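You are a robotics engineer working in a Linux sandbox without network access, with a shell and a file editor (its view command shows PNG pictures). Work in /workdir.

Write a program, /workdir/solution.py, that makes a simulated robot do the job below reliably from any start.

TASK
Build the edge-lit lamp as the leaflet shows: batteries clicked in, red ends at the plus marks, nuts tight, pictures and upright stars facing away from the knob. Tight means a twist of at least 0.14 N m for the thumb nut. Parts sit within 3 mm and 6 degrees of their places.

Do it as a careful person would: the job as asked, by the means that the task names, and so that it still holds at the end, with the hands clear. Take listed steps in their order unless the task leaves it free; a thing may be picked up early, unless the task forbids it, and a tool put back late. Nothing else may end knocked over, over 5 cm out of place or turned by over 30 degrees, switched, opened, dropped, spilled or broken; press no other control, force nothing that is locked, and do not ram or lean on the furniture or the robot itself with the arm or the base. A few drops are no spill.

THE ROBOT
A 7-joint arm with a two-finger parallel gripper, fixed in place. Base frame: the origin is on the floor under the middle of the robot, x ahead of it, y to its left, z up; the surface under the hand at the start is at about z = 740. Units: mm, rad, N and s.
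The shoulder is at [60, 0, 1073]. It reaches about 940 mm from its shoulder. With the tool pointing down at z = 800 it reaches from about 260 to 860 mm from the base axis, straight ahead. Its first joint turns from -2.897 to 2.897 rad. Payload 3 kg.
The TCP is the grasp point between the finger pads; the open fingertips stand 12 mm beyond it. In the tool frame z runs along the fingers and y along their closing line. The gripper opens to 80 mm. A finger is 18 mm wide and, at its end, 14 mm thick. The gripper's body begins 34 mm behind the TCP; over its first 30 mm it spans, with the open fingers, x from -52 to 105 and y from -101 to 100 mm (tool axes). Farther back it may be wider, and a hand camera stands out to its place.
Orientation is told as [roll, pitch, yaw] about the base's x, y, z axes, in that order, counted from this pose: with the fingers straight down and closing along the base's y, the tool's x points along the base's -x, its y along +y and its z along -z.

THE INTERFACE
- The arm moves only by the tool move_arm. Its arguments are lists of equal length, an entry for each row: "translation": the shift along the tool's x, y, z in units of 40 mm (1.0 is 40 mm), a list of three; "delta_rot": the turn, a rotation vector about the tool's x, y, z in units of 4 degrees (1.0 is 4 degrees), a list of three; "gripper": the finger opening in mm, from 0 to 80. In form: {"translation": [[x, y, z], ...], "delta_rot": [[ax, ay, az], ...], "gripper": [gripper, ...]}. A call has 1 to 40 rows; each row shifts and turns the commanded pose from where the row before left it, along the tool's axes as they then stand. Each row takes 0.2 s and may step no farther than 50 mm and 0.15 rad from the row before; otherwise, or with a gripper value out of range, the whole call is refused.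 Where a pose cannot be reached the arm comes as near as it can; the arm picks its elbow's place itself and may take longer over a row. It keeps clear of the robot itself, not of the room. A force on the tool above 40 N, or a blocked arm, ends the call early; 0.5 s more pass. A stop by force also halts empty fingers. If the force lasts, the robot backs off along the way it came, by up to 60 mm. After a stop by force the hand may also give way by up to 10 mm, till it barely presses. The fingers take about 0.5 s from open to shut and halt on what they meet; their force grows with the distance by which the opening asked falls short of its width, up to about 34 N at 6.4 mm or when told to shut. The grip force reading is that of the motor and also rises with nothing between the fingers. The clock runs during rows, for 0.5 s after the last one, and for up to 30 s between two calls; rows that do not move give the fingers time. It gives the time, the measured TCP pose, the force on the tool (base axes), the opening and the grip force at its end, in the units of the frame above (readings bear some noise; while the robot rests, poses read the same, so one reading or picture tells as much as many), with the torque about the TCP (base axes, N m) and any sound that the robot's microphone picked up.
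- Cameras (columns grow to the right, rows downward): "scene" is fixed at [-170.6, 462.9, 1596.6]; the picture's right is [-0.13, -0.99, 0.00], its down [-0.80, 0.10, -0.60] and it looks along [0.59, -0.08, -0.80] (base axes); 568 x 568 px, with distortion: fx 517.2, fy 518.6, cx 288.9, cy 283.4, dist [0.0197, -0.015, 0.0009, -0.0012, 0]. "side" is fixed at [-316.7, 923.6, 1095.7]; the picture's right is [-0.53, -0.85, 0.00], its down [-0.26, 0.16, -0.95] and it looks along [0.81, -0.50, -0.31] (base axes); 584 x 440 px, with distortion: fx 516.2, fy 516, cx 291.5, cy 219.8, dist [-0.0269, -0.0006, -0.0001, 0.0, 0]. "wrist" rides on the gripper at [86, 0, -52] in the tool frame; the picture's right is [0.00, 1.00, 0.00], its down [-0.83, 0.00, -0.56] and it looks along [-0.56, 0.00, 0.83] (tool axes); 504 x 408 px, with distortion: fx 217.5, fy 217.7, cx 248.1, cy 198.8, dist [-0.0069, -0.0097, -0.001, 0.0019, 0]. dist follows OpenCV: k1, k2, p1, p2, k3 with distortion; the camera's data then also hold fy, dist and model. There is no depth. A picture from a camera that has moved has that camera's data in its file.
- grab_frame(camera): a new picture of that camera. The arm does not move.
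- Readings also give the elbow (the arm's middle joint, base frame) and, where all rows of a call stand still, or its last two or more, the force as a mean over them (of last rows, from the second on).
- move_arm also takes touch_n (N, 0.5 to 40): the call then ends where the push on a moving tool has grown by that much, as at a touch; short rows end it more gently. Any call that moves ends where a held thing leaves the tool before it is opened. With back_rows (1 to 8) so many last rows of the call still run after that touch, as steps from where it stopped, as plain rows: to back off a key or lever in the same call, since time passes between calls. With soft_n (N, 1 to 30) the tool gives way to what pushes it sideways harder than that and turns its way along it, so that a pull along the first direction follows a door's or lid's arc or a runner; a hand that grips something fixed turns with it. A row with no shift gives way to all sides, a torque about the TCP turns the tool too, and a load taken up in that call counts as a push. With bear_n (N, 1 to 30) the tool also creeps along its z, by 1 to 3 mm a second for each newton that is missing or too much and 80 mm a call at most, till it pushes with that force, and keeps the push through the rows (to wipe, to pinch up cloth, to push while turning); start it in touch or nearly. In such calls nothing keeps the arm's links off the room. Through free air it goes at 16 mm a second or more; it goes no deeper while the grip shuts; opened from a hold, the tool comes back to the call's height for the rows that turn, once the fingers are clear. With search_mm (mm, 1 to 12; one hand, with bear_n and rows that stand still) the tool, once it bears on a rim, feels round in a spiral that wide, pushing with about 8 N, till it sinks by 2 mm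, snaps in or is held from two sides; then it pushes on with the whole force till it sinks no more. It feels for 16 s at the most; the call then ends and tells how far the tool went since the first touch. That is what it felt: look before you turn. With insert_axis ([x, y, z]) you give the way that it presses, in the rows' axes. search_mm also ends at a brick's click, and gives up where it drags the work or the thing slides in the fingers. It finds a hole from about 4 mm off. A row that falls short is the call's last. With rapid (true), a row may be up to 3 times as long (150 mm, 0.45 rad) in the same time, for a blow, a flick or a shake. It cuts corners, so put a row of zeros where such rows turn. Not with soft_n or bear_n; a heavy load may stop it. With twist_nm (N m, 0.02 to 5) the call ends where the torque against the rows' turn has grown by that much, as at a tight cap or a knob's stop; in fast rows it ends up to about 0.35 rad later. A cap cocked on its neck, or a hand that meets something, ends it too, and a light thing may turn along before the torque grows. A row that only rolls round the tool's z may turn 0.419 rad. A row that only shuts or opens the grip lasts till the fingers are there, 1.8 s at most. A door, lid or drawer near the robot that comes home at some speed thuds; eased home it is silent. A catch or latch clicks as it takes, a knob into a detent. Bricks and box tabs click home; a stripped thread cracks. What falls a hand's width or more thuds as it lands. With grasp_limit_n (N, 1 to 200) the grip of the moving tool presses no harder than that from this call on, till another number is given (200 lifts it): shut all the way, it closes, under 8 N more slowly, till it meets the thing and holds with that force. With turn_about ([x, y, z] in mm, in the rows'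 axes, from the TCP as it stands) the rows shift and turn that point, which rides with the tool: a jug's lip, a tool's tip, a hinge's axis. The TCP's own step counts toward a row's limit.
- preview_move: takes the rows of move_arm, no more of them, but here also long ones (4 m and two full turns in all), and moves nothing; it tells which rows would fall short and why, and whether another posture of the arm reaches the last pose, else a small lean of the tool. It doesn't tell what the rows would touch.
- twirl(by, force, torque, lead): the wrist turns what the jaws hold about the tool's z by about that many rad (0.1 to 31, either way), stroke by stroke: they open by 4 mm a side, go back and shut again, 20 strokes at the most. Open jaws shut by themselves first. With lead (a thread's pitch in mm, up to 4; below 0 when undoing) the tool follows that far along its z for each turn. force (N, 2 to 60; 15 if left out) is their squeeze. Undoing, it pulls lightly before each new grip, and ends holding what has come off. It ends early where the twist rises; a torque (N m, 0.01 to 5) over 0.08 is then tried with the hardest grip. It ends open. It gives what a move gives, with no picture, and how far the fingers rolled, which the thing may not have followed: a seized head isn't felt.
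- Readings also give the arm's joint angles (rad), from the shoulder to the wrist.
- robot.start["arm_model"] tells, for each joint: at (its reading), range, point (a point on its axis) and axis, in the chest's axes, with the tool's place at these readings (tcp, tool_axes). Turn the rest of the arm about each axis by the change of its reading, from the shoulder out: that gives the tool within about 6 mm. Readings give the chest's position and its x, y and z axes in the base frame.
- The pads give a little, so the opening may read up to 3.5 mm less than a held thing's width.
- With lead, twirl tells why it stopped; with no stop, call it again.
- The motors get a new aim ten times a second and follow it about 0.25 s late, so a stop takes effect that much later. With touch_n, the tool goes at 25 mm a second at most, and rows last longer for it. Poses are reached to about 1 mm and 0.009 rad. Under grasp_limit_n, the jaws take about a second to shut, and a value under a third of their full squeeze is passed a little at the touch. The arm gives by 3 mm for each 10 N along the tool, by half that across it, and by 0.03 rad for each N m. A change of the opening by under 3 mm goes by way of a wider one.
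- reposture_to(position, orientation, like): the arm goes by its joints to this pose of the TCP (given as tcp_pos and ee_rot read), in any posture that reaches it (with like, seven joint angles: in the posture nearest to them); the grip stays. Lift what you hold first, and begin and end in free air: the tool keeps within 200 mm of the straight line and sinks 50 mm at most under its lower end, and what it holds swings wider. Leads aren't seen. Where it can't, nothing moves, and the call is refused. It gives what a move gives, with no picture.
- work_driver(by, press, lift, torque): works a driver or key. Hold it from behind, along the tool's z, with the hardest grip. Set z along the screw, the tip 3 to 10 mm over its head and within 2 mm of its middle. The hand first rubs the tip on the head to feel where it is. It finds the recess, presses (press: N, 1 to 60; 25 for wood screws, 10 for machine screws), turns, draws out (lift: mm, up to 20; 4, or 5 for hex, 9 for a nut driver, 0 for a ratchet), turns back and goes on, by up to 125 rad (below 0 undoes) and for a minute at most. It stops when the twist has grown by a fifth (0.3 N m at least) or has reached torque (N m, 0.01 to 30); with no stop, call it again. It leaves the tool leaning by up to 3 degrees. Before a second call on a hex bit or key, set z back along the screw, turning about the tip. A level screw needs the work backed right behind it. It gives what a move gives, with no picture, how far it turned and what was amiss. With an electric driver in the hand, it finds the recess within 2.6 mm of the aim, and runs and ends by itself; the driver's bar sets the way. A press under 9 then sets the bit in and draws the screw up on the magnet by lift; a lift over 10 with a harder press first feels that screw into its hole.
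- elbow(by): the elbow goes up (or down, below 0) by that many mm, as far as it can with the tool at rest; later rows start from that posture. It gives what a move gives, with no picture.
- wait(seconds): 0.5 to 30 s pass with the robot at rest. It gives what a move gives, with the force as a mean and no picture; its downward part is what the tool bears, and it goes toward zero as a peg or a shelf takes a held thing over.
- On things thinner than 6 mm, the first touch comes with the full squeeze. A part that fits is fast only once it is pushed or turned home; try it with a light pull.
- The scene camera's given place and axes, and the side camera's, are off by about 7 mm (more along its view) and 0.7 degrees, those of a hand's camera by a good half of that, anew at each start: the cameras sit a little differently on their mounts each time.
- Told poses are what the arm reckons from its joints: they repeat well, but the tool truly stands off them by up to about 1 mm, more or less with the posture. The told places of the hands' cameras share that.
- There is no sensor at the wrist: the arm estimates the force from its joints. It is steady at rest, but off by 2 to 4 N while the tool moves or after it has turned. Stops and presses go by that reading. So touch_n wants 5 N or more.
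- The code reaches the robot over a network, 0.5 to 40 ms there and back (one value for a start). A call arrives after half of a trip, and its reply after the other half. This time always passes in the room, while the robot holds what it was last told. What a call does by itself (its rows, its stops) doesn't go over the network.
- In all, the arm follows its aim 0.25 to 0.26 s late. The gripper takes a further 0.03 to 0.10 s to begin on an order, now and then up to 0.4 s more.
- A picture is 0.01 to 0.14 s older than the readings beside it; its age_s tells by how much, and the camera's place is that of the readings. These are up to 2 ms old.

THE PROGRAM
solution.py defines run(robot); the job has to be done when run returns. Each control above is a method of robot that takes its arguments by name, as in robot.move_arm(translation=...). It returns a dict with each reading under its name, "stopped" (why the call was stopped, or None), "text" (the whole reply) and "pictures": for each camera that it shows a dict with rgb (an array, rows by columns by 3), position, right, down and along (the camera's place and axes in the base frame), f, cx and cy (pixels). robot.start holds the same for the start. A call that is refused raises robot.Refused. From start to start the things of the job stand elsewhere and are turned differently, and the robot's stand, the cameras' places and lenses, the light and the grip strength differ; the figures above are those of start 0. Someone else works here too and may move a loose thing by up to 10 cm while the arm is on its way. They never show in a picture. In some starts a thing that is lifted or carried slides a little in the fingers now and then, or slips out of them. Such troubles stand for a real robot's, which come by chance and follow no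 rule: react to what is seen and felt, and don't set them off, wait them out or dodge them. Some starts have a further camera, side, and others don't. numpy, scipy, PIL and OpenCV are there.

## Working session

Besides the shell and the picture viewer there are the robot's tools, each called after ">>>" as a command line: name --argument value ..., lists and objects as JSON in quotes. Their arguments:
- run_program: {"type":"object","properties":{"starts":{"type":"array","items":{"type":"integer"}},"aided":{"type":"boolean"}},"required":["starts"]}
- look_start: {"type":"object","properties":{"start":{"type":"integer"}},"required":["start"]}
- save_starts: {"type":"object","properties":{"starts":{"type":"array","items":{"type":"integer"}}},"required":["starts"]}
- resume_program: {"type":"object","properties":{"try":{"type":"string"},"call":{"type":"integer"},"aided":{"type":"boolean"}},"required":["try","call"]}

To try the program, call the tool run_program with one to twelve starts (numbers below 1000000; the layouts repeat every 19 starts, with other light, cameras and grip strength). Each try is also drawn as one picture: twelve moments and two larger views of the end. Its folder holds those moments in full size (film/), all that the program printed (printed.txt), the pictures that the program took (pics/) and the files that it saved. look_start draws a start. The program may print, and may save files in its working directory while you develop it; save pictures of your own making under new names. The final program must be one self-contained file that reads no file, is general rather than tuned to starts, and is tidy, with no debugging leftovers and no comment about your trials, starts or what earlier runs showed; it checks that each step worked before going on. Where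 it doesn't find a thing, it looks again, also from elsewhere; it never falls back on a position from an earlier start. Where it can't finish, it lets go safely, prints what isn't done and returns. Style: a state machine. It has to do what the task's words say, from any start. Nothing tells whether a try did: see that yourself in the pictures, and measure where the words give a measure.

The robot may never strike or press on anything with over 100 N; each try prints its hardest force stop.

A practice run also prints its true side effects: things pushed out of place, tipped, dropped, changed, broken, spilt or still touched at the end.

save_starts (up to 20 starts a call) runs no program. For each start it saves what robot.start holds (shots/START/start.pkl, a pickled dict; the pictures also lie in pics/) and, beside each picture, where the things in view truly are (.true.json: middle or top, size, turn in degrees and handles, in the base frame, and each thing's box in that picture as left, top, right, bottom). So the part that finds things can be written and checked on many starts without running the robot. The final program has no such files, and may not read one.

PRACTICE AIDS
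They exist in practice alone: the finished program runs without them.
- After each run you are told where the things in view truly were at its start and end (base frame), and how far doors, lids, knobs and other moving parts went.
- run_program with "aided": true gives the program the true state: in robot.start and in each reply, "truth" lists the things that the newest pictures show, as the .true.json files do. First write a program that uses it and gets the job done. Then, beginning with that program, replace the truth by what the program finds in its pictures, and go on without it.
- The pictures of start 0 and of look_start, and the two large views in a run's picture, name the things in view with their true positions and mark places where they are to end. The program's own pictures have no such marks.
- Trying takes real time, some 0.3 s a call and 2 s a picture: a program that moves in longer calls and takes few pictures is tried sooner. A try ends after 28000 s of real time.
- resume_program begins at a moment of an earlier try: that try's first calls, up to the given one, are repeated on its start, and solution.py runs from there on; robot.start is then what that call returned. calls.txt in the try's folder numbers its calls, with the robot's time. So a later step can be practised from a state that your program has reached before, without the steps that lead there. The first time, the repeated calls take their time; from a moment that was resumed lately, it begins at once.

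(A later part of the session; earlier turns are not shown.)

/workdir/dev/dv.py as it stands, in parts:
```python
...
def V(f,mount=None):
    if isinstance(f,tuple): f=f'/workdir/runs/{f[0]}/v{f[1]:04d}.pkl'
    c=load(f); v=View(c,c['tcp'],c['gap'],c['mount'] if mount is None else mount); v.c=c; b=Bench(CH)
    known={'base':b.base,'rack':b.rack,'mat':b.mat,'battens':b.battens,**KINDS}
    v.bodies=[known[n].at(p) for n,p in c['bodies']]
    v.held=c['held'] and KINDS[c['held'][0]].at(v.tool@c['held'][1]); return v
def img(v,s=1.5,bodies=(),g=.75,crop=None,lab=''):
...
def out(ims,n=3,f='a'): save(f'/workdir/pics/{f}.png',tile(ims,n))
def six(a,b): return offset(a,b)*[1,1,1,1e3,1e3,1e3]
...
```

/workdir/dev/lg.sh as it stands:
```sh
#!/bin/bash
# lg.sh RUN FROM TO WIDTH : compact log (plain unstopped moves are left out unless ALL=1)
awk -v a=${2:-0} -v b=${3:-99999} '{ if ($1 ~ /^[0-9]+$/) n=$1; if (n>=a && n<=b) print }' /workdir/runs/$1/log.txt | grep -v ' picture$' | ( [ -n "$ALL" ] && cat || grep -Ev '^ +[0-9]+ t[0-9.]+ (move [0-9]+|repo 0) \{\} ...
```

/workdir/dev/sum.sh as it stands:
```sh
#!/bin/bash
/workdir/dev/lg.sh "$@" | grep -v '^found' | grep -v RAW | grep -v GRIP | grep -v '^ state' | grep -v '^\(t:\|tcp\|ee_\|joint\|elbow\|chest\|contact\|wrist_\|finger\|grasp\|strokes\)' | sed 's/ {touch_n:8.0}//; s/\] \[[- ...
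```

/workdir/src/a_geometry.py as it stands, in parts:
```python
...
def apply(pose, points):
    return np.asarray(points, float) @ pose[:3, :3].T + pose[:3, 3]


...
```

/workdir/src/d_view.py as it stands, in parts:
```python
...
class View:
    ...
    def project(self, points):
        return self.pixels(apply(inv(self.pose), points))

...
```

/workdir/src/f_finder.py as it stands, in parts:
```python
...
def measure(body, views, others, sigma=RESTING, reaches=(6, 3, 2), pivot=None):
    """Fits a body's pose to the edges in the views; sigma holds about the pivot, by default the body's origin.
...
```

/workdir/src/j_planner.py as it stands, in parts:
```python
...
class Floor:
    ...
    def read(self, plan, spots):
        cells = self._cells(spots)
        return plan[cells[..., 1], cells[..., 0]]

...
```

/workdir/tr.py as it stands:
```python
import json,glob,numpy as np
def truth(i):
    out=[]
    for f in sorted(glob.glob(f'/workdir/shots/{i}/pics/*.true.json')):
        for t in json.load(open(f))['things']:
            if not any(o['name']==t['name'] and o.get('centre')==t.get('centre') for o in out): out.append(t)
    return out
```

```bash
cd /workdir; dev/sum.sh 012_start28 255 290 200; echo; echo; dev/sum.sh 012_start20 295 325 200; echo; echo;  dev/sum.sh 012_start30 275 310 200; cat runs/012_start28/printed.txt | head; ls runs/012_start28/film | head -20; ls runs/012_start28/pics | tail -5
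```

```text
 part [-1.1 -0.5 0.4 0.1 0. 17.3] 0.97;259 t465.6 move 7 [205.8,455.7,755.5] F[0.4,1.2,-0.3] g35.0/0.1 ;STATE FIT;lamp [-0.4 -0.5 0.2 -0.1 0.1 -1.2] 1.0;held [-0.3 0.1 0.2 -0.2 0.5 0.] 0.92;entered [0.5 -0.5 1. 1.8 -4.5 -3.2];267 t479.6 move 2 [491.1,630.5,809.7] F[-1.2,-2.0,2.5] g20.1/38.8 ;short 0.0;STATE TIGHTEN;268 t547.1 twir 0 {by:31,force:15,torque:0.22,lead:0.8} [491.7,630.8,806.0] F[-0.9,0.5,-0.9] g32.5/0.1 fingers rolled:19.024 | strokes:7;269 t615.7 twir 0 {by:31,force:15,torque:0.22,lead:0.8} [491.4,630.8,803.5] F[0.3,0.9,-1.8] g32.5/0.0 fingers rolled:18.85 | strokes:7;270 t675.0 twir 0 {by:31,force:15,torque:0.22,lead:0.8} [491.7,631.0,803.5] F[-0.3,-0.1,-1.9] g32.3/0.0 fingers rolled:15.708 | strokes:6;271 t735.4 twir 0 {by:31,force:15,torque:0.22,lead:0.8} [490.8,631.4,803.7] F[0.4,0.1,-1.4] g32.1/0.0 fingers rolled:15.708 | strokes:6;SETBACK the nut did not get tight;STATE RECOVER;STATE CHOOSE;STATE PICK;
STEP 11 nut cost 0.0 grip [0. 0. 15.] [0. 0. -1.] -0.9 skew 0.0;part [-0.9 1.6 0.4 0. 0. 54.7] 0.94;281 t747.9 move 7 [423.0,370.4,755.2] F[0.0,1.0,0.3] g35.0/0.1 ;STATE FIT;lamp [-1.5 -0. -0. -0.3 0.8 -4.2] 0.99;held [-0. 0.1 0.2 -0.2 1.1 -0.] 0.93;entered [-1. 1.9 -8.4 -4.2 -1.9 0.2];289 t761.7 move 2 [492.5,633.2,818.8] F[-0.6,-3.0,15.8] g20.1/38.9 ;short 9.3;290 t762.4 move 1 [492.5,633.2,818.8] F[-0.8,-3.0,15.7] g20.1/38.7 ;short 9.3;SETBACK the nut did not go in;STATE RECOVER;

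 part [-2.4 -0.4 0.2 0. 0.1 -109.7] 1.0;299 t522.8 move 7 [417.5,410.3,755.2] F[0.6,-1.1,-0.3] g35.1/0.0 ;STATE FIT;lamp [-1.6 -0.7 0.3 0.3 -0.5 -2.] 0.91;held [-0.1 0.1 -0.1 -0.2 -0.1 0.] 0.93;entered [0.7 -0.6 0.7 1.8 2.9 -3.4];307 t536.7 move 2 [514.1,623.6,809.5] F[-2.8,-4.1,4.0] g20.0/35.9 ;short 0.3;STATE TIGHTEN;308 t605.4 twir 0 {by:31,force:15,torque:0.22,lead:0.8} [514.6,624.3,807.3] F[2.0,-0.2,-2.1] g32.0/0.1 fingers rolled:20.071 | strokes:7;309 t675.2 twir 0 {by:31,force:15,torque:0.22,lead:0.8} [514.8,623.8,804.7] F[3.1,-0.6,-1.0] g32.5/0.1 fingers rolled:18.85 | strokes:7;310 t748.7 twir 0 {by:31,force:15,torque:0.22,lead:0.8} [515.3,624.3,803.9] F[0.4,1.2,0.3] g33.0/0.1 fingers rolled:14.957 | strokes:7;311 t813.2 twir 0 {by:31,force:15,torque:0.22,lead:0.8} [514.3,624.3,803.9] F[0.7,-1.0,-0.5] g32.5/0.0 fingers rolled:17.453 | strokes:7;SETBACK the nut did not get tight;STATE RECOVER;STATE CHOOSE;STATE PICK;
STEP 11 nut cost 0.0 grip [0. 0. 15.] [0. 0. -1.] -1.0 skew 0.0;part [-0.3 1.1 0.4 -0. 0. -10.8] 1.0;321 t826.8 move 7 [343.6,455.5,755.4] F[0.7,0.9,0.8] g35.6/0.1 ;STATE FIT;

 part [1.1 1.7 0.4 0.1 -0. 21.] 1.0;279 t671.3 move 7 [287.2,392.9,755.4] F[-0.6,0.3,-0.4] g34.7/0.1 ;STATE FIT;lamp [-0.5 1.1 0.4 -0. -0.3 -0.8] 0.95;held [0. -0. 0. 0. 0. 0.] 0.0;slid [-0.5 0.1 0.2 -0.2 16.6 0.] 0.88;entered [0.1 -0.2 0.4 -2.3 2.6 -2.8];287 t685.4 move 2 [599.4,490.1,810.2] F[-0.3,0.0,-0.1] g19.6/43.3 stopped in row 2:TOUCH;short 0.6;STATE TIGHTEN;288 t744.6 twir 0 {by:31,force:15,torque:0.22,lead:0.8} [599.3,489.8,807.8] F[0.8,1.4,2.9] g32.0/0.1 fingers rolled:16.057 | strokes:6;289 t804.1 twir 0 {by:31,force:15,torque:0.22,lead:0.8} [599.4,489.1,805.7] F[0.5,2.5,1.3] g32.0/0.0 fingers rolled:15.708 | strokes:6;290 t865.4 twir 0 {by:31,force:15,torque:0.22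,lead:0.8} [598.6,490.6,804.7] F[1.5,1.1,0.3] g32.6/0.1 fingers rolled:15.708 | strokes:6;291 t928.0 twir 0 {by:31,force:15,torque:0.22,lead:0.8} [598.7,486.6,804.9] F[1.6,2.1,0.1] g32.4/0.1 fingers rolled:15.708 | strokes:6;SETBACK the nut did not get tight;STATE RECOVER;STATE CHOOSE;STATE PICK;
STEP 12 nut cost 0.3 grip [0. 0. 15.] [0. 0. -1.] 0.9 skew 0.0;part [-1.1 0.1 0. -0. -0. 39.9] 0.92;301 t943.6 move 7 [310.6,523.8,755.2] F[-0.3,0.3,2.2] g35.5/0.0 ;STATE FIT;lamp [0.9 -1.3 0.3 -0.9 -1. -15.8] 0.97;held [-0.2 0.1 0.2 -0.3 0.6 0.] 0.85;slid [-0.6 0.1 0.5 -0.3 -0.5 0.] 0.85;lamp [-0.2 0.1 0.4 -1. -1.2 -0.2] 1.0;held [-0.1 0. 0.1 -0.2 0.1 -0.] 0.77;slid [-0.3 0. 0.3 -0.1 -10. -0.] 0.77;entered [1.1 -1. -8. 8.5 3.7 -4.6];TIGHTEN: the nut did not get tight
FIT: the nut did not go in
FIT: the nut did not go in
FIT: the nut did not go in
FIT: the nut did not go in
FIT: the nut did not go in
FIT: the nut did not go in
FIT: the nut did not go in
Not done: nut, nut, nut, nut, blue pane, pink pane, green pane
00_0s.png
01_22s.png
02_53s.png
03_92s.png
04_123s.png
05_160s.png
06_203s.png
07_251s.png
08_315s.png
09_443s.png
10_675s.png
11_840s.png
362_wrist.png
369_wrist.json
369_wrist.png
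377_wrist.json
377_wrist.png
```

View /workdir/runs/012_start28/film.png

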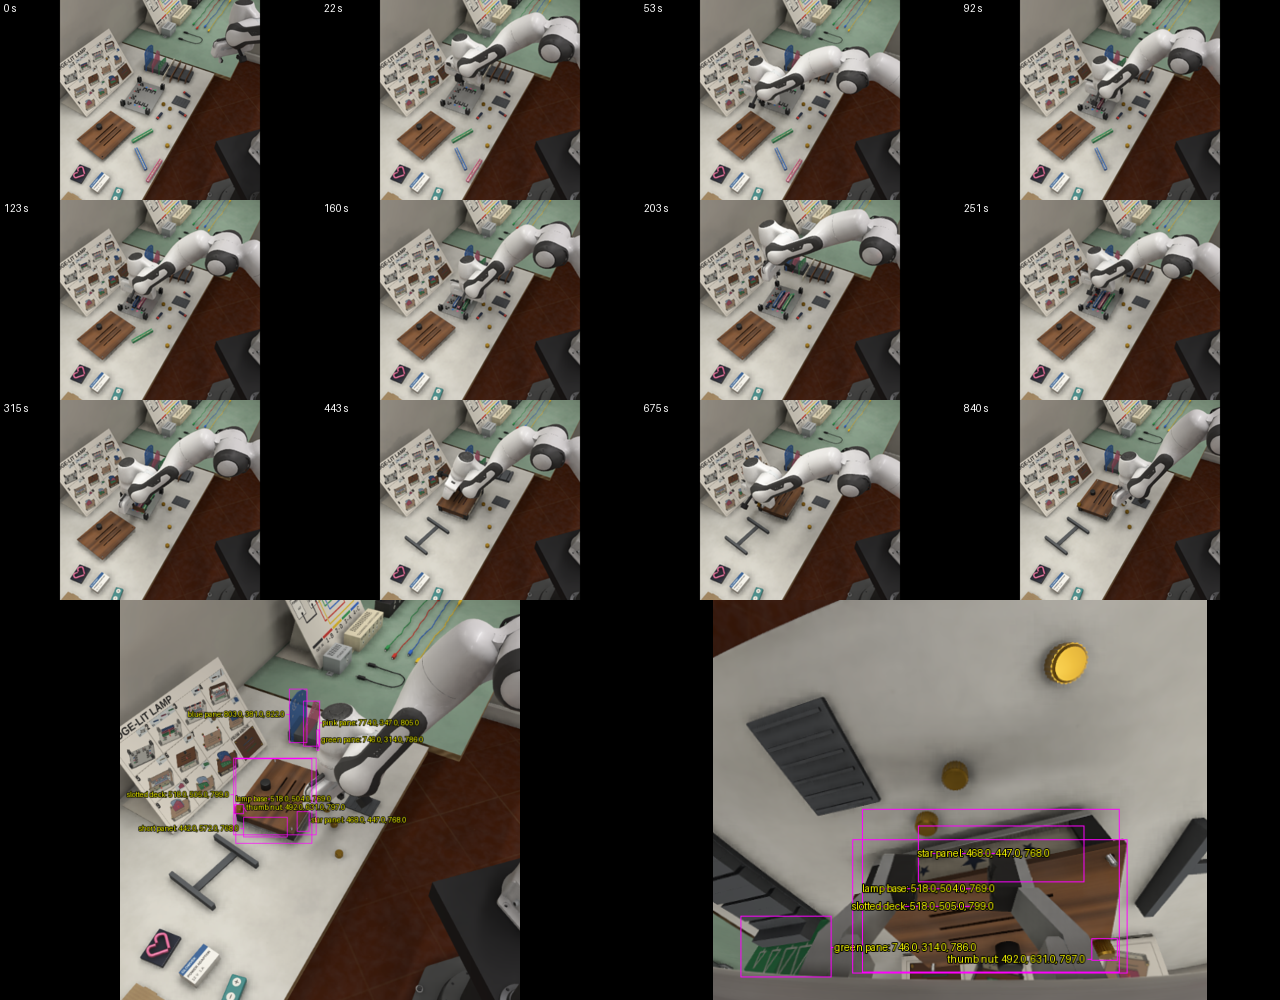

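```bash
cd /workdir; for r in 19 29; do n=$(grep -n "STEP 9 " runs/012_start$r/log.txt | head -1 | cut -d: -f1); sed -n "$n,\$p" runs/012_start$r/log.txt | grep -v "picture\|STATE" | head -42 | grep -v '{} ' | cut -c1-150 | sed 's/stopped in row.*/TOUCH/'; echo; done; dev/sum.sh 012_start25 95 125 150;  echo; dev/sum.sh 012_start29 140 200 150 | grep "STEP [012]"
```

```text
STEP 9 star panel  cost 1.3 grip [76.  0. 33.] [-0.3   0.   -0.96] 1.0 skew 0.0
 rack [ 0.3 -0.  -0.   2.5  0.3  0. ] 0.84
  206 t376.7 move 7 {'touch_n': 8.0} [726.5, 214.7, 779.7] [-0.002, -0.3, 2.07] F[-0.1, -0.7, 1.5] T[0.01, -0.13, 0.07] g18.4/0.2 
  207 t377.8 move 2 {'grasp_limit_n': 200.0} [726.6, 214.7, 779.9] [-0.002, -0.3, 2.07] F[0.3, 0.1, 1.6] T[-0.02, -0.02, 0.06] g3.4/24.5 
 lamp [ 0.1 -0.   0.2  0.4  0.  -2.7] 0.65
 held [-0.3  0.2 -0.2 -0.7 -4.7  3.1] 0.43
 slid [-0.6  0.2  0.  -1.  91.5  3.4] 0.88
 lamp [-0.5 -0.1  0.1  0.4  0.3 -1.1] 0.7
 held [ 0.1  0.  -0.1  0.5 -3.9 -0.1] 0.62
 slid [ 0.4  0.  -0.5  0.5 -3.  -0.2] 0.63
 entered [-0.3  0.2 -0.1  2.8  1.5 -1.4]
  217 t405.1 move 19 {'touch_n': 8.0} [530.8, 358.6, 787.7] [-0.007, -0.389, 2.388] F[0.7, -0.4, -0.4] T[-0.03, 0.23, 0.04] g3.4/25.0 TOUCH
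 short 3.0
  218 t406.4 move 4 {'touch_n': 8.0} [531.0, 358.8, 787.7] [0.0, -0.387, 2.384] F[-2.2, -0.1, -0.1] T[0.11, -0.07, 0.01] g3.4/24.9 TOUCH
 short 3.0
SETBACK the star panel did not go in
 lamp [ 0.4  0.   0.1  0.3  0.3 -0.2] 0.72
 held [-0.4 -0.  -0.1 -0.2  0.1 -0.2] 0.58
 slid [-0.  -0.1 -0.7 -0.3  8.5 -0.2] 0.92
 entered [ 0.1 -0.4  0.3 -4.5 -1.9  1. ]
  226 t429.3 move 19 {'touch_n': 8.0} [530.8, 358.8, 787.8] [0.003, -0.396, 2.383] F[1.5, 1.1, 1.6] T[-0.07, 0.15, 0.02] g3.4/25.3 TOUCH
 short 3.8
  227 t430.7 move 4 {'touch_n': 8.0} [530.8, 358.8, 787.8] [0.003, -0.396, 2.383] F[-1.3, -0.4, 0.7] T[-0.05, -0.1, 0.03] g3.4/24.8 TOUCH
 short 3.8
SETBACK the star panel did not go in

STEP 9 star panel  cost 2.4 grip [-76.   0.  33.] [ 0.15  0.   -0.99] -1.0 skew 0.0
 rack [-1.  -0.7  0.3  0.1 -1.3 -0.1] 0.88
  270 t471.0 move 7 {'touch_n': 8.0} [667.5, 353.0, 779.0] [0.0, -0.147, -0.608] F[1.1, -0.3, 1.1] T[0.14, 0.23, -0.01] g18.2/0.1 
  271 t472.1 move 2 {'grasp_limit_n': 200.0} [667.5, 353.1, 779.0] [0.0, -0.147, -0.608] F[1.5, 0.5, 1.2] T[0.06, 0.26, -0.03] g3.3/36.0 
 lamp [ 0.3 -0.3  0.1  0.2 -0.3  0.8] 0.76
 held [ 0.1  0.   0.1 -0.2  0.9  2.4] 0.22
 slid [ 0.6  0.1 -0.2 -0.4 24.3  0.4] 0.31
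 entered [-3.1  1.5 -7.1 -1.9  2.9  4. ]
  279 t494.1 move 19 {'touch_n': 8.0} [407.7, 513.2, 822.0] [0.002, -0.148, -0.758] F[0.6, -2.1, 3.2] T[-0.14, 0.19, 0.01] g3.0/36.1 TOUCH
 short 37.9
  280 t495.4 move 23 {'touch_n': 8.0} [407.2, 512.7, 822.2] [0.005, -0.15, -0.758] F[-0.2, -0.1, 2.1] T[0.15, -0.16, -0.05] g3.0/36.3 TOUCH
 short 38.1
SETBACK the star panel did not go in
 lamp [ 0.   0.   0.1 -0.  -0.5 -1.7] 0.8
 held [ 0.  -0.  -0.   0.3 -0.1  0.3] 0.12
 slid [  0.4   0.   -0.6   0.3 -15.2   0.3] 0.12
 entered [-2.1  1.3 -6.8 -2.4  5.9  5.5]
  287 t513.4 move 19 {'touch_n': 8.0} [406.5, 514.1, 821.7] [0.0, -0.148, -0.761] F[0.0, -0.9, 3.1] T[0.24, 0.21, 0.05] g3.0/35.7 TOUCH
 short 37.6
  288 t514.7 move 23 {'touch_n': 8.0} [406.3, 513.9, 821.7] [0.0, -0.147, -0.759] F[0.6, 1.2, 0.8] T[-0.17, 0.06, -0.08] g3.0/35.5 TOUCH
 short 37.6
SETBACK the star panel did not go in
 lamp [-0.4  0.1  0.4  0.2 -0.4 -1.3] 0.77
 held [ 0.8  0.1  0.  -0.6  0.6  0.4] 0.14
 slid [ 1.8  0.1  0.5 -0.6 55.4 -0.2] 0.19

STATE FIT;lamp [-0. -0. 0.2 -0.1 0.4 -0.3] 0.92;held [0. -0. -0.1 -1.7 -2.4 -1.] 0.96;entered [-0.2 -0.3 -4.4 -6.2 0.4 7.8];102 t189.2 move 3 [193.5,619.7,772.5] F[-0.1,-1.4,0.0] g13.4/31.5 stopped in row 3:TOUCH;short 6.4;103 t190.4 move 5 [193.3,619.7,772.8] F[-1.4,-0.6,3.4] g13.4/32.2 stopped in row 3:TOUCH;short 6.7;SETBACK the green bar did not go in;STATE RECOVER;STATE FIT;lamp [-0. 0.2 0.1 -0.2 0.4 -0.1] 0.92;held [-0.1 -0. -0.1 -1.9 -0.8 -0.7] 0.96;entered [-1.2 0.1 -4.4 -11.1 -4.4 7.1];111 t209.0 move 3 [193.3,620.7,772.9] F[0.1,-2.5,5.5] g13.4/32.2 stopped in row 3:TOUCH;short 6.9;112 t210.2 move 6 [193.4,620.3,773.0] F[0.4,-2.8,1.1] g13.4/32.2 stopped in row 3:TOUCH;short 7.0;SETBACK the green bar did not go in;STATE RECOVER;STATE FIT;lamp [0.1 0.1 -0.1 -0.2 0.3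 0.1] 0.91;held [-0.3 0. -0. 0.2 1.7 0.3] 0.95;entered [0.9 0.7 -4.6 -10.8 -2.7 0.5];120 t228.1 move 3 [192.8,620.7,773.0] F[-1.9,-4.2,4.2] g13.4/32.5 stopped in row 3:TOUCH;short 7.1;121 t229.4 move 6 [192.7,620.4,773.1] F[-0.8,-2.7,0.5] g13.4/32.1 stopped in row 4:TOUCH;short 7.2;SETBACK the green bar did not go in;STATE RECOVER;STATE FIT;
```

```bash
cd /workdir; dev/sum.sh 012_start29 0 230 130 | grep "STEP [012] .*bar" | sed 's/STATE //g' | cut -c1-900; echo;  dev/sum.sh 012_start25 0 95 130 | grep "STEP [012] .*bar" | sed 's/STATE //g' | cut -c1-700; for r in 19 25 29; do ls runs/012_start$r/v0*.pkl | sed 's/.*v0//; s/.pkl//' | tr '\n' ' '; echo; done
```

```text
STEP 0 battery PARK cost 0.0 grip [0. 0. 5.] [0. 0. -1.] 1.0 skew 0.0;part [1.6 0.4 0.1 -0. 0.6 1.9] 0.76;31 t50.4 move 7 [555.2,394.6,752.4] F[0.4,-0.5,0.8] g28.1/0.0 ;PARK;37 t64.0 move 8 {touch_n:6} [420.6,389.6,752.7] F[0.4,-1.2,0.1] g12.5/35.9 stopped in row 8:TOUCH;CHOOSE;PLACE_BASE;base way [9.1 -93.9 0. 0. 0. 400.] [nut,pink bar];PICK;
STEP 0 pink bar PARK cost 0.2 grip [-14. 0. 16.] [0. 0. -1.] -1.0 skew 0.0;part [2.4 0.3 -0.2 -1. -0. -0.2] 0.99;45 t74.5 move 7 [425.0,514.9,756.4] F[-1.1,0.6,1.4] g27.7/0.0 ;PARK;51 t86.6 move 8 {touch_n:6} [161.3,689.8,756.1] F[-0.3,0.1,0.5] g13.2/36.1 stopped in row 8:TOUCH;CHOOSE;PLACE_BASE;base way [9.1 -93.9 0. 0. 0. 400.] [nut];PICK;
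STEP 0 pink bar cost 0.0 grip [0. 0. 16.] [0. 0. -1.] -1.0 skew 0.0;part [0.2 0.3 -0. 0.1 -1.1 0.1] 0.98;86 t137.0 move 7 [175.1,689.5,756.6] F[-1.0,0.3,0.4] g28.1/0.0 ;FIT;lamp [-0.3 0.6 0.2 -0.6 -0.1 -0.4] 0.98;held [0. 0.2 -0. -0.6 -9. 2.9] 0.93;entered [-0.1 0.1 0.7 1.4 6. -2.5];95 t159.3 move 3 [506.2,512.5,767.7] F[-1.3,-0.1,0.4] g13.2/35.9 stopped in row 3:TOUCH;short 0.2;VERIFY;lamp [0.4 -0.4 0.1 -0.2 -0.4 -1.3] 0.99;SEATED pink bar [-0.2 0. 1.5 -2.5 7.3 -0.] 0.87;CHOOSE;PICK;
STEP 1 blue bar cost 2.3 grip [0. 0. 16.] [0. 0. -1.] -1.0 skew 0.0;part [0. 0. 0. 0. 0. 0.] 0.0;SETBACK the blue bar is not where it was;RECOVER;CHOOSE;PICK;
STEP 1 blue bar cost 2.3 grip [0. 0. 16.] [0. 0. -1.] -1.0 skew 0.0;part [0.5 1.4 -0.5 0.3 -0.7 -1.1] 1.0;114 t185.9 move 7 [130.0,638.1,756.5] F[0.4,0.3,0.8] g28.4/0.0 ;FIT;lamp [-0.7 0.6 0.2 -0.9 -1.1 -1.5] 0.95;held [-0.6 0.2 -0.2 -0.7 -0.1 3.8] 0.97;entered [-0.4 0.2 1. 3.3 1.9 -0.4];123 t208.8 move 3 [524.5,533.5,767.4] F[-0.8,-2.0,4.8] g13.2/35.8 ;short -0.1;VERIFY;lamp [0.9 -2.7 0.3 0.1 -0.1 2.9] 0.97;SEATED blue bar [-0.2 0.4 -0.8 -7.6 -3.6 0.1] 0.98;CHOOSE;PICK;
STEP 2 green bar cost 2.7 grip [0. 0. 16.] [0. 0. -1.] -1.0 skew 0.0;part [1.8 0.3 -0.4 -1.3 -0.9 -2.1] 0.99;134 t224.4 move 7 [304.5,611.1,756.2] F[-0.5,0.3,-0.5] g23.4/0.2 ;FIT;lamp [-0.3 0.1 0.1 0. -0.2 -0.2] 0.92;held [-0.6 0.2 0.7 -1.2 -12.6 5.8] 0.96;entered [-0.2 0.3 0.8 3.9 1.4 1.2];143 t248.1 move 3 [485.3,490.1,768.1] F[-1.4,-2.6,5.9] g13.2/35.6 ;short 0.3;VERIFY;lamp [0.2 3. 0. -0.2 -0.3 -4.4] 0.92;SEATED green bar [0. 0.8 -1.7 -7.4 0.1 -0.8] 0.94;CHOOSE;PICK;

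STEP 0 pink bar cost 0.0 grip [0. 0. 16.] [0. 0. -1.] -1.0 skew 0.0;part [1.4 0.1 -0.5 -1.2 -2.8 -1.9] 0.98;44 t71.8 move 7 [67.9,440.6,755.4] F[-0.4,1.6,1.1] g28.1/0.1 ;FIT;lamp [-0.1 0.4 0.1 -0.3 0.3 0.4] 0.98;held [-0. 0.1 -0.8 -0.8 -8.1 -3.1] 0.91;entered [0.6 0.3 0.8 4.2 -1.1 2.];53 t95.5 move 3 [192.9,649.1,766.1] F[0.8,-0.8,1.1] g13.4/31.8 stopped in row 3:TOUCH;short 0.0;VERIFY;lamp [-0.8 -0.5 -0. 0. 0.2 -4.3] 0.99;SEATED pink bar [-0. 0.6 -0.8 1.6 1.7 -0.1] 1.0;CHOOSE;PICK;
STEP 1 blue bar cost 2.3 grip [0. 0. 16.] [0. 0. -1.] -1.0 skew 0.0;part [-0.2 0.8 -0.5 -0.2 -1.6 -1.9] 0.99;64 t111.4 move 7 [-119.4,441.9,755.0] F[0.9,-1.9,5.3] g28.4/0.1 ;FIT;lamp [0.1 0.2 0.1 -0.4 -0. -0.6] 0.96;held [-0.4 0.1 -0.3 -0.6 -2.1 0.9] 0.98;entered [-0.6 0.3 0.8 1.4 4.9 -0.9];73 t132.3 move 3 [193.2,676.8,766.0] F[-0.2,-3.3,5.6] g13.4/31.9 ;short -0.2;VERIFY;lamp [0.1 -0.4 0. -0. 0.1 1.8] 0.96;SEATED blue bar [-0. 0.7 -1.1 -9.2 -1.2 0.7] 0.97;CHOOSE;PICK;
STEP 2 green bar cost 2.3 grip [0. 0. 16.] [0. 0. -1.] -1.0 skew 0.0;part [0.5 0.3 -0.6 0.3 -1.6 -0.9] 0.99;84 t148.8 move 7 [-62.0,503.3,755.1] F[-1.1,-1.6,2.1] g28.4/0.0 ;FIT;lamp [-0.1 0.5 0.1 -0.3 0.5 0.7] 0.89;held [-0.1 0.1 -0.4 -2.4 -6.2 -0.6] 0.96;entered [0.1 -0. -4.1 -7.5 0.8 4.1];93 t170.2 move 3 [193.1,620.1,772.8] F[-1.8,-4.2,4.0] g13.3/31.9 stopped in row 3:TOUCH;short 6.6;94 t171.5 move 6 [192.8,619.7,772.7] F[-1.0,-1.1,2.2] g13.4/31.2 stopped in row 4:TOUCH;short 6.5;SETBACK the green bar did not go in;RECOVER;FIT;
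004 007 010 013 016 019 022 029 037 046 049 057 066 069 077 086 089 097 105 108 116 124 127 135 143 146 154 162 165 173 182 185 193 201 204 212 214 223 232 241 250 259 268 277 
004 007 010 013 016 019 022 029 039 042 050 059 062 070 079 082 090 099 108 117 126 135 144 153 
004 007 010 013 016 019 022 029 043 057 071 081 084 092 101 104 109 112 120 129 132 140 149 152 160 168 171 179 187 190 198 206 209 217 225 228 236 245 248 256 265 268 276 284 292 300 302 304 313 315 317 326 334 336 344 346 
```

```bash
cd /workdir; cat > /tmp/a.py <<'E'
exec(open('/workdir/dev/dv.py').read())
ims=[]
for r,n in [(25,90),(25,99),(29,152),(29,179),(29,206),(29,276),(19,212),(19,223),(29,334)]:
    v=V((f'012_start{r}',n)); ims.append(img(v,1.05,[b for b in [v.held] if b],lab=f'{r}/{n}'))
out(ims,3)
E
python /tmp/a.py
```

```text
(no output)
```

View /workdir/pics/a.png

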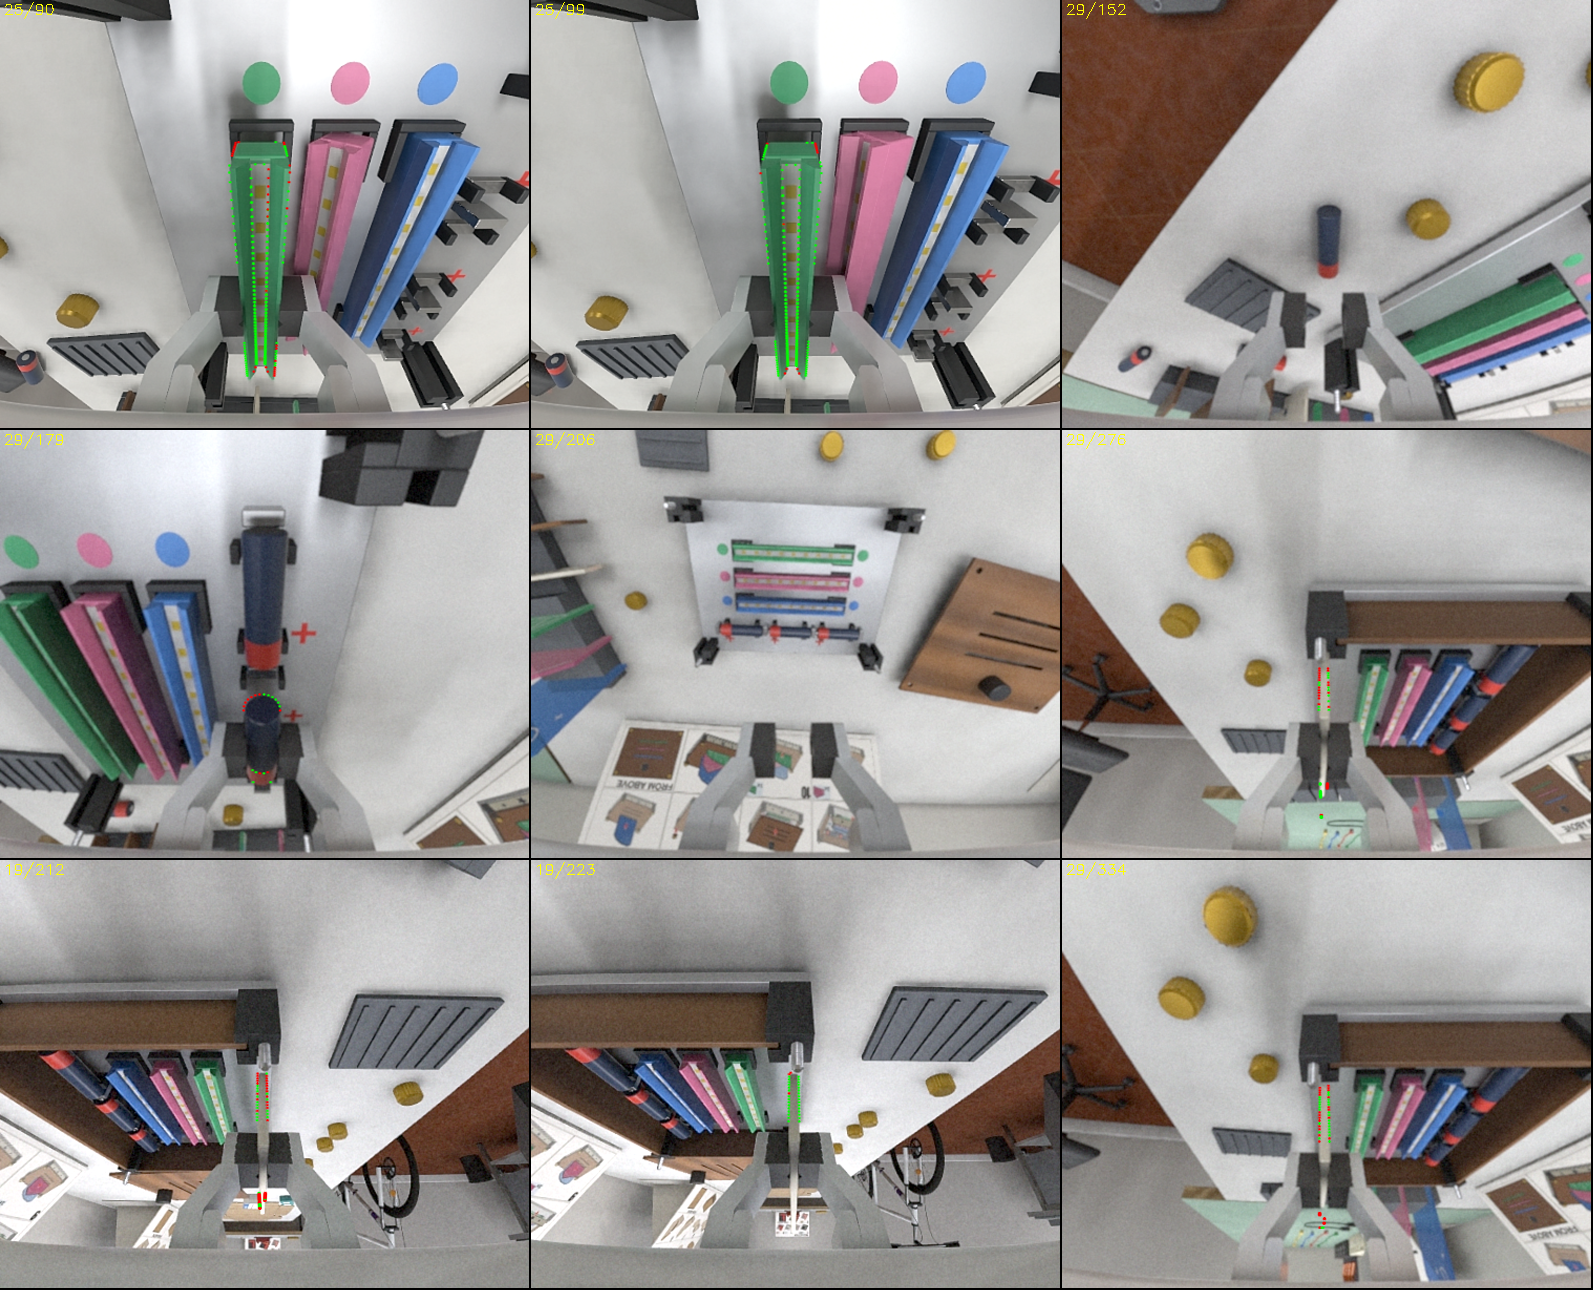

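```bash
cd /workdir; cat > /tmp/a.py <<'E'
exec(open('/workdir/dev/dv.py').read())
S=np.array([1,3,4,.3,.06,.06])
for r,ns,name in [(25,(59,70,79,90),'pink bar'),(29,(146,160,168,179,187,198,206,217,225,245,265,276),'green bar')]:
    for n in ns:
        v=V((f'012_start{r}',n)); b=[b for b in v.bodies if b.name==name][-1]
        p,sh,d=measure(b,[v],[o for o in [*v.bodies,v.held] if o and o is not b],S,(6,4,3,2)); print(r,n,six(b.pose,p).round(1),round(sh,2),(d*[1,1,1,1e3,1e3,1e3]).round(1))
ims=[]
for r,n,c in [(29,276,(190,150,310,408)),(29,284,(190,150,310,408)),(29,334,(190,150,310,408)),(19,212,(190,150,310,408))]:
    v=V((f'012_start{r}',n)); im=img(v,3,[]); P=v.project(apply(v.held.pose,v.held.corners))
    for p in P: cv2.circle(im,tuple(int(x) for x in (p+.5)*3),2,(255,0,0),-1)
    ims.append(im[c[1]*3:c[3]*3,c[0]*3:c[2]*3])
out(ims,4)
E
python /tmp/a.py
```

```text
25 59 [ -0.7  -0.2  -3.8 -28.1  33.3  -3.1] 1.0 [ 0.5  0.1  1.9 11.  43.8  2.3]
25 70 [  0.    0.2  -3.6 104.2 -16.3   7.1] 0.92 [ 1.   0.4  0.7  9.4 19.3 10.3]
25 79 [   0.3   -7.8   -0.4 -199.7    7.     1. ] 0.55 [ 0.3  0.1  1.2 11.7 38.5  3.7]
25 90 [-1.2 -4.   2.4  7.6 -5.7 -3.3] 0.57 [ 0.4  0.2  0.7 11.5 19.3  7.2]Traceback (most recent call last):
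  File "/tmp/a.py", line 5, in <module>
    v=V((f'012_start{r}',n)); b=[b for b in v.bodies if b.name==name][-1]
  File "<string>", line 10, in V
  File "/workdir/dev/geo.py", line 2, in load
    def load(f): return pickle.load(open(f,'rb'))
                                    ~~~~^^^^^^^^
FileNotFoundError: [Errno 2] No such file or directory: '/workdir/runs/012_start29/v0146.pkl'
```

View /workdir/pics/a.png

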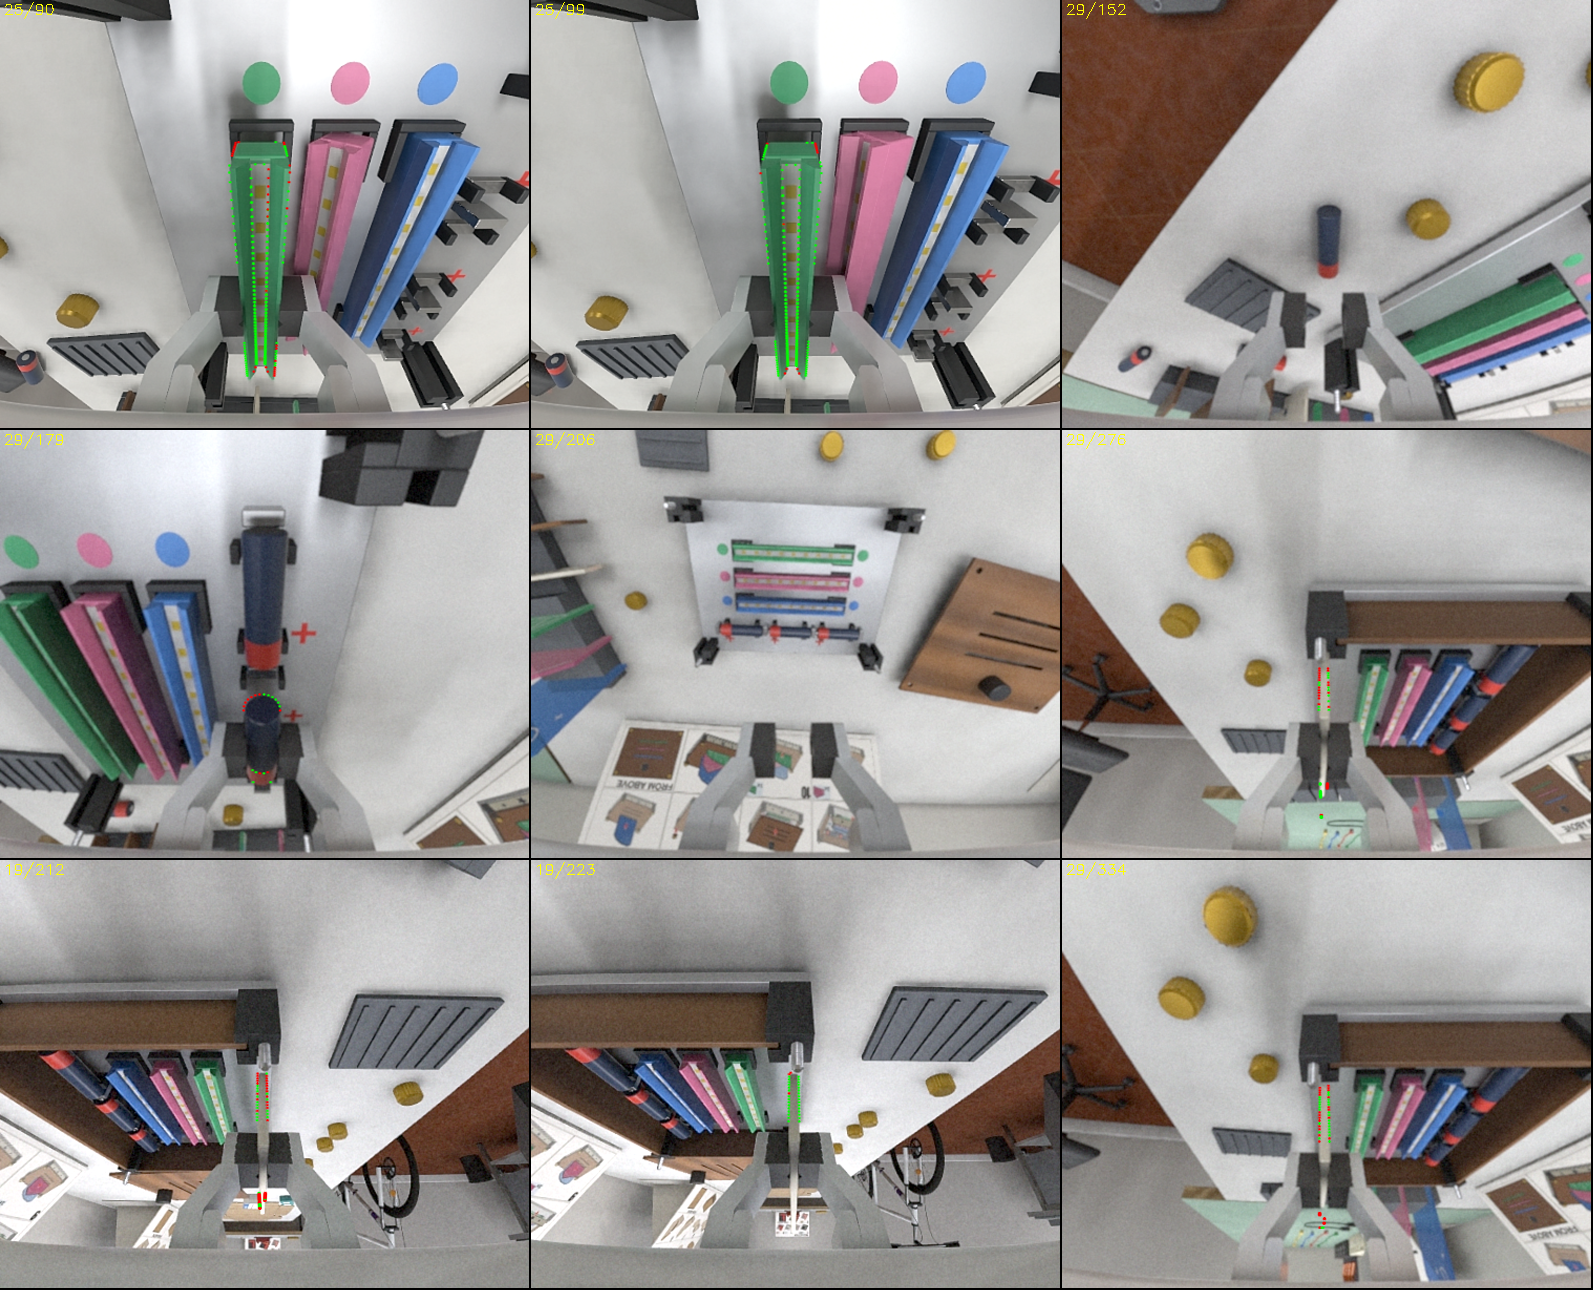

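```bash
cd /workdir; sed -i 's/(146,160/(140,149,160/; s/(25,(59,70,79,90),.pink bar.),//; s/(140,149/(149/' /tmp/a.py; python /tmp/a.py; grep -n "STEP\|SEATED" runs/012_start29/log.txt | cut -c1-110 | tail -16
```

```text
29 149 [ -0.1   3.8  -5.2 -67.7 -15.9  -8.9] 0.96 [ 0.3  0.5  1.2 36.2 49.2 10.5]
29 160 [ 0.1 -0.1  0.4 15.9 -7.5  6.9] 0.97 [ 0.9  0.8  0.5 22.   4.6  6. ]
29 168 [  0.8  -0.7  -8.9 -80.1 -28.8   2.1] 0.95 [ 0.4  0.4  1.4 29.9 48.1  9.4]
29 179 [-0.1 -0.6 -0.3 -1.9 -1.4 -5.4] 0.94 [ 0.8  1.3  0.9 18.5 10.8 15.4]
29 187 [  0.1  -0.2  -8.5 -81.2  12.    0.3] 0.93 [ 0.4  0.4  1.4 31.1 50.4 10.1]
29 198 [-0.2  1.3  1.  13.9 -0.7 -4.7] 0.83 [ 0.9  0.8  0.5 23.2  4.5  5.8]
29 206 [  0.6  -1.5  -5.8 -45.9   8.3  -5.3] 0.98 [ 0.4  0.4  1.4 26.9 45.1  7.8]
29 217 [-0.3  1.6  1.5 -8.7 -9.7 14.1] 0.96 [ 0.9  0.9  0.6 25.6  5.8  6.9]
29 225 [  0.1  -0.4  -5.8 -59.6   7.8   7.6] 0.96 [ 0.3  0.4  1.1 29.5 47.8  9. ]
29 245 [  0.2   0.8  -4.7 -41.6   3.6   9.2] 0.96 [ 0.3  0.4  0.9 27.4 47.2  9. ]
29 265 [  0.5  -1.1  -5.1 -43.5 -14.5   3.5] 0.99 [ 0.2  0.4  1.  26.  46.7  8.3]
29 276 [   0.    -0.    -4.6 -131.2  -10.8   -1. ] 0.89 [ 1.   0.6  1.4 17.  34.7 16.7]
193: SEATED blue bar [-0.2  0.4 -0.8 -7.6 -3.6  0.1] 0.98
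197:STEP 2 green bar  cost 2.7 grip [ 0.  0. 16.] [ 0.  0. -1.] -1.0 skew 0.0
226: SEATED green bar [ 0.   0.8 -1.7 -7.4  0.1 -0.8] 0.94
230:STEP 3 battery  cost 0.7 grip [0. 0. 5.] [ 0.  0. -1.] -1.0 skew 0.0
258: SEATED battery [-0.2 -0.1  0.4 -0.1  9.3 -0.4] 0.95
262:STEP 4 battery  cost 0.6 grip [0. 0. 5.] [ 0.  0. -1.] -1.0 skew 0.0
290: SEATED battery [-0.5  0.   0.2 -0.1  6.7 -0.5] 0.97
294:STEP 5 battery  cost 1.5 grip [0. 0. 5.] [ 0.  0. -1.] 1.0 skew 0.0
323: SEATED battery [-0.4  0.3  0.2 -0.1  3.9 -0.1] 0.87
327:STEP 6 long panel  cost 1.1 grip [57.  0. 33.] [-0.15  0.   -0.99] 1.0 skew 0.0
356: SEATED long panel [ 0.   0.1 -0.4 -0.5 -2.   0. ] 0.99
360:STEP 7 left panel  cost 0.0 grip [ 0.  0. 33.] [ 0.  0. -1.] -1.0 skew 0.0
389: SEATED left panel [ 0.4  0.1 -0.6 -4.8 12.3  3.1] 0.99
393:STEP 8 right panel  cost 0.0 grip [ 0.  0. 33.] [ 0.  0. -1.] -1.0 skew 0.0
423: SEATED right panel [ 0.1 -0.   0.4  1.2 -2.6 -1. ] 0.95
427:STEP 9 star panel  cost 2.4 grip [-76.   0.  33.] [ 0.15  0.   -0.99] -1.0 skew 0.0
```

View /workdir/pics/a.png

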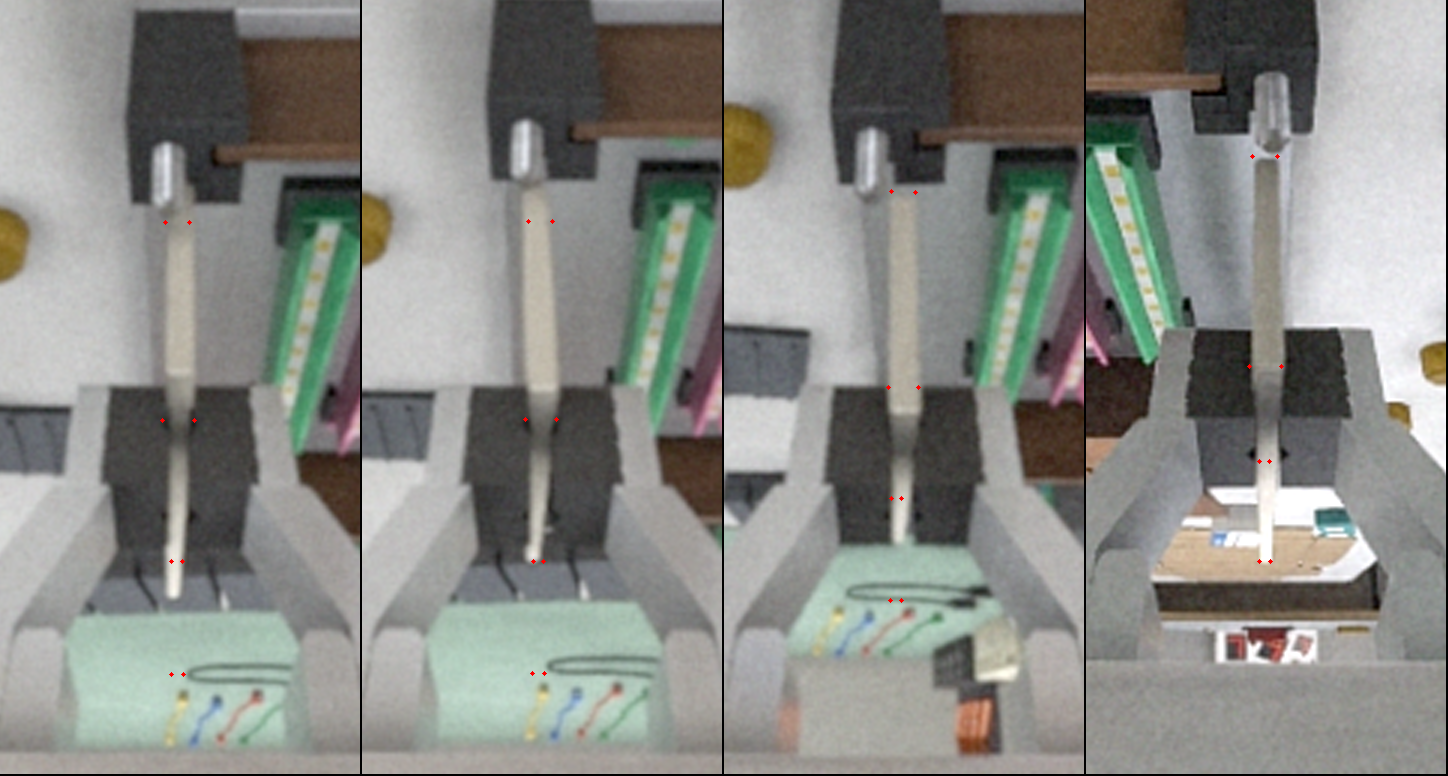

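```bash
cd /workdir; ALL=1 dev/sum.sh 012_start29 268 360 110 | sed 's/STATE //g; s/;[0-9]* t[0-9.]* \(move\|repo\) [0-9]* [^;]*//g; s/SETBACK the star panel did not go in;RECOVER;FIT/\n/g' | cut -c1-260; ls runs/012_start29/film
```

```text
 rack [-1. -0.7 0.3 0.1 -1.3 -0.1] 0.88;FIT;lamp [0.3 -0.3 0.1 0.2 -0.3 0.8] 0.76;held [0.1 0. 0.1 -0.2 0.9 2.4] 0.22;slid [0.6 0.1 -0.2 -0.4 24.3 0.4] 0.31;entered [-3.1 1.5 -7.1 -1.9 2.9 4.];short 37.9;short 38.1;
;lamp [0. 0. 0.1 -0. -0.5 -1.7] 0.8;held [0. -0. -0. 0.3 -0.1 0.3] 0.12;slid [0.4 0. -0.6 0.3 -15.2 0.3] 0.12;entered [-2.1 1.3 -6.8 -2.4 5.9 5.5];short 37.6;short 37.6;
;lamp [-0.4 0.1 0.4 0.2 -0.4 -1.3] 0.77;held [0.8 0.1 0. -0.6 0.6 0.4] 0.14;slid [1.8 0.1 0.5 -0.6 55.4 -0.2] 0.19;entered [-2.3 1. -5.9 0. 4.5 6.6];short 36.7;short 36.9;
;lamp [0.1 -0.2 0.2 0.1 -0.4 0.5] 0.76;held [0.1 -0.1 -0.1 0.1 -1.2 0.5] 0.19;slid [2.7 -0. 2. 0.5 7.9 -0.2] 0.78;lamp [2.2 -0.3 0.1 0. -0.5 11.8] 0.72;held [-0.3 0.1 0. -0.6 0.5 -1.8] 0.2;slid [-1.2 -0.1 5.5 0.4 217.2 2.2] 0.28;lamp [2.4 -0.3 0.4 0.1 -0.3 16.
;lamp [5. -1.9 0.2 0. -0.5 36.7] 0.64;held [-2.3 -0.2 -0.1 1. 3.6 4.1] 0.3;slid [-0.7 -0.1 -0.2 0.4 -115. 1.9] 0.29;lamp [0.6 -0. 0.1 0.1 -0.5 6.7] 0.77;held [0.4 -0. 0. 0.1 -2. 4.6] 0.25;slid [1.7 0.1 0.8 -0.5 -49.1 2.8] 0.74;lamp [2. -0.6 0.1 0.1 -0.4 13.4] 
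;lamp [-0.1 -0.5 0.3 0.4 -0.5 12.5] 0.76;held [0.3 -0.1 0. 0.7 -2. -1.] 0.24;slid [0.4 -0.1 1.1 1.4 -67.7 4.] 0.33;entered [-1.2 0.7 -1.7 -3.3 2.7 -1.];short 32.4;short 32.3;
;lamp [2.2 -2.2 0.2 -0. -0.4 24.7] 0.73;held [-0.3 -0.1 -0. 0.8 -1.4 2.6] 0.23;slid [-1.5 -0. -0.5 0.3 -38.8 1.7] 0.19;lamp [-0.1 0. 0.2 0.2 -0.6 0.5] 0.75;held [0.2 0.1 -0. -0.8 -0.6 -1.1] 0.24;slid [0.1 0.1 -2.1 0.1 -24.7 1.4] 0.46;entered [1.6 1. -1.8 -3.9 
;lamp [0.5 -11.2 0.3 -0.2 -0.3 31.9] 0.67;held [-0.8 0.2 -0.1 -1.4 -1. -0.6] 0.31;slid [0.1 0.2 -0.8 -0.9 -25.4 0.7] 0.51;lamp [-0. -0.2 0.1 0.3 -0.5 -0.8] 0.69;held [-0.3 -0. -0. -0.1 -2. -1.6] 0.26;slid [-0.6 -0. -0.1 0.2 21.9 -0.8] 0.28;entered [-1. 1.1 -1.
00_0s.png
01_17s.png
02_60s.png
03_83s.png
04_115s.png
05_145s.png
06_204s.png
07_258s.png
08_359s.png
09_456s.png
10_610s.png
11_661s.png
```

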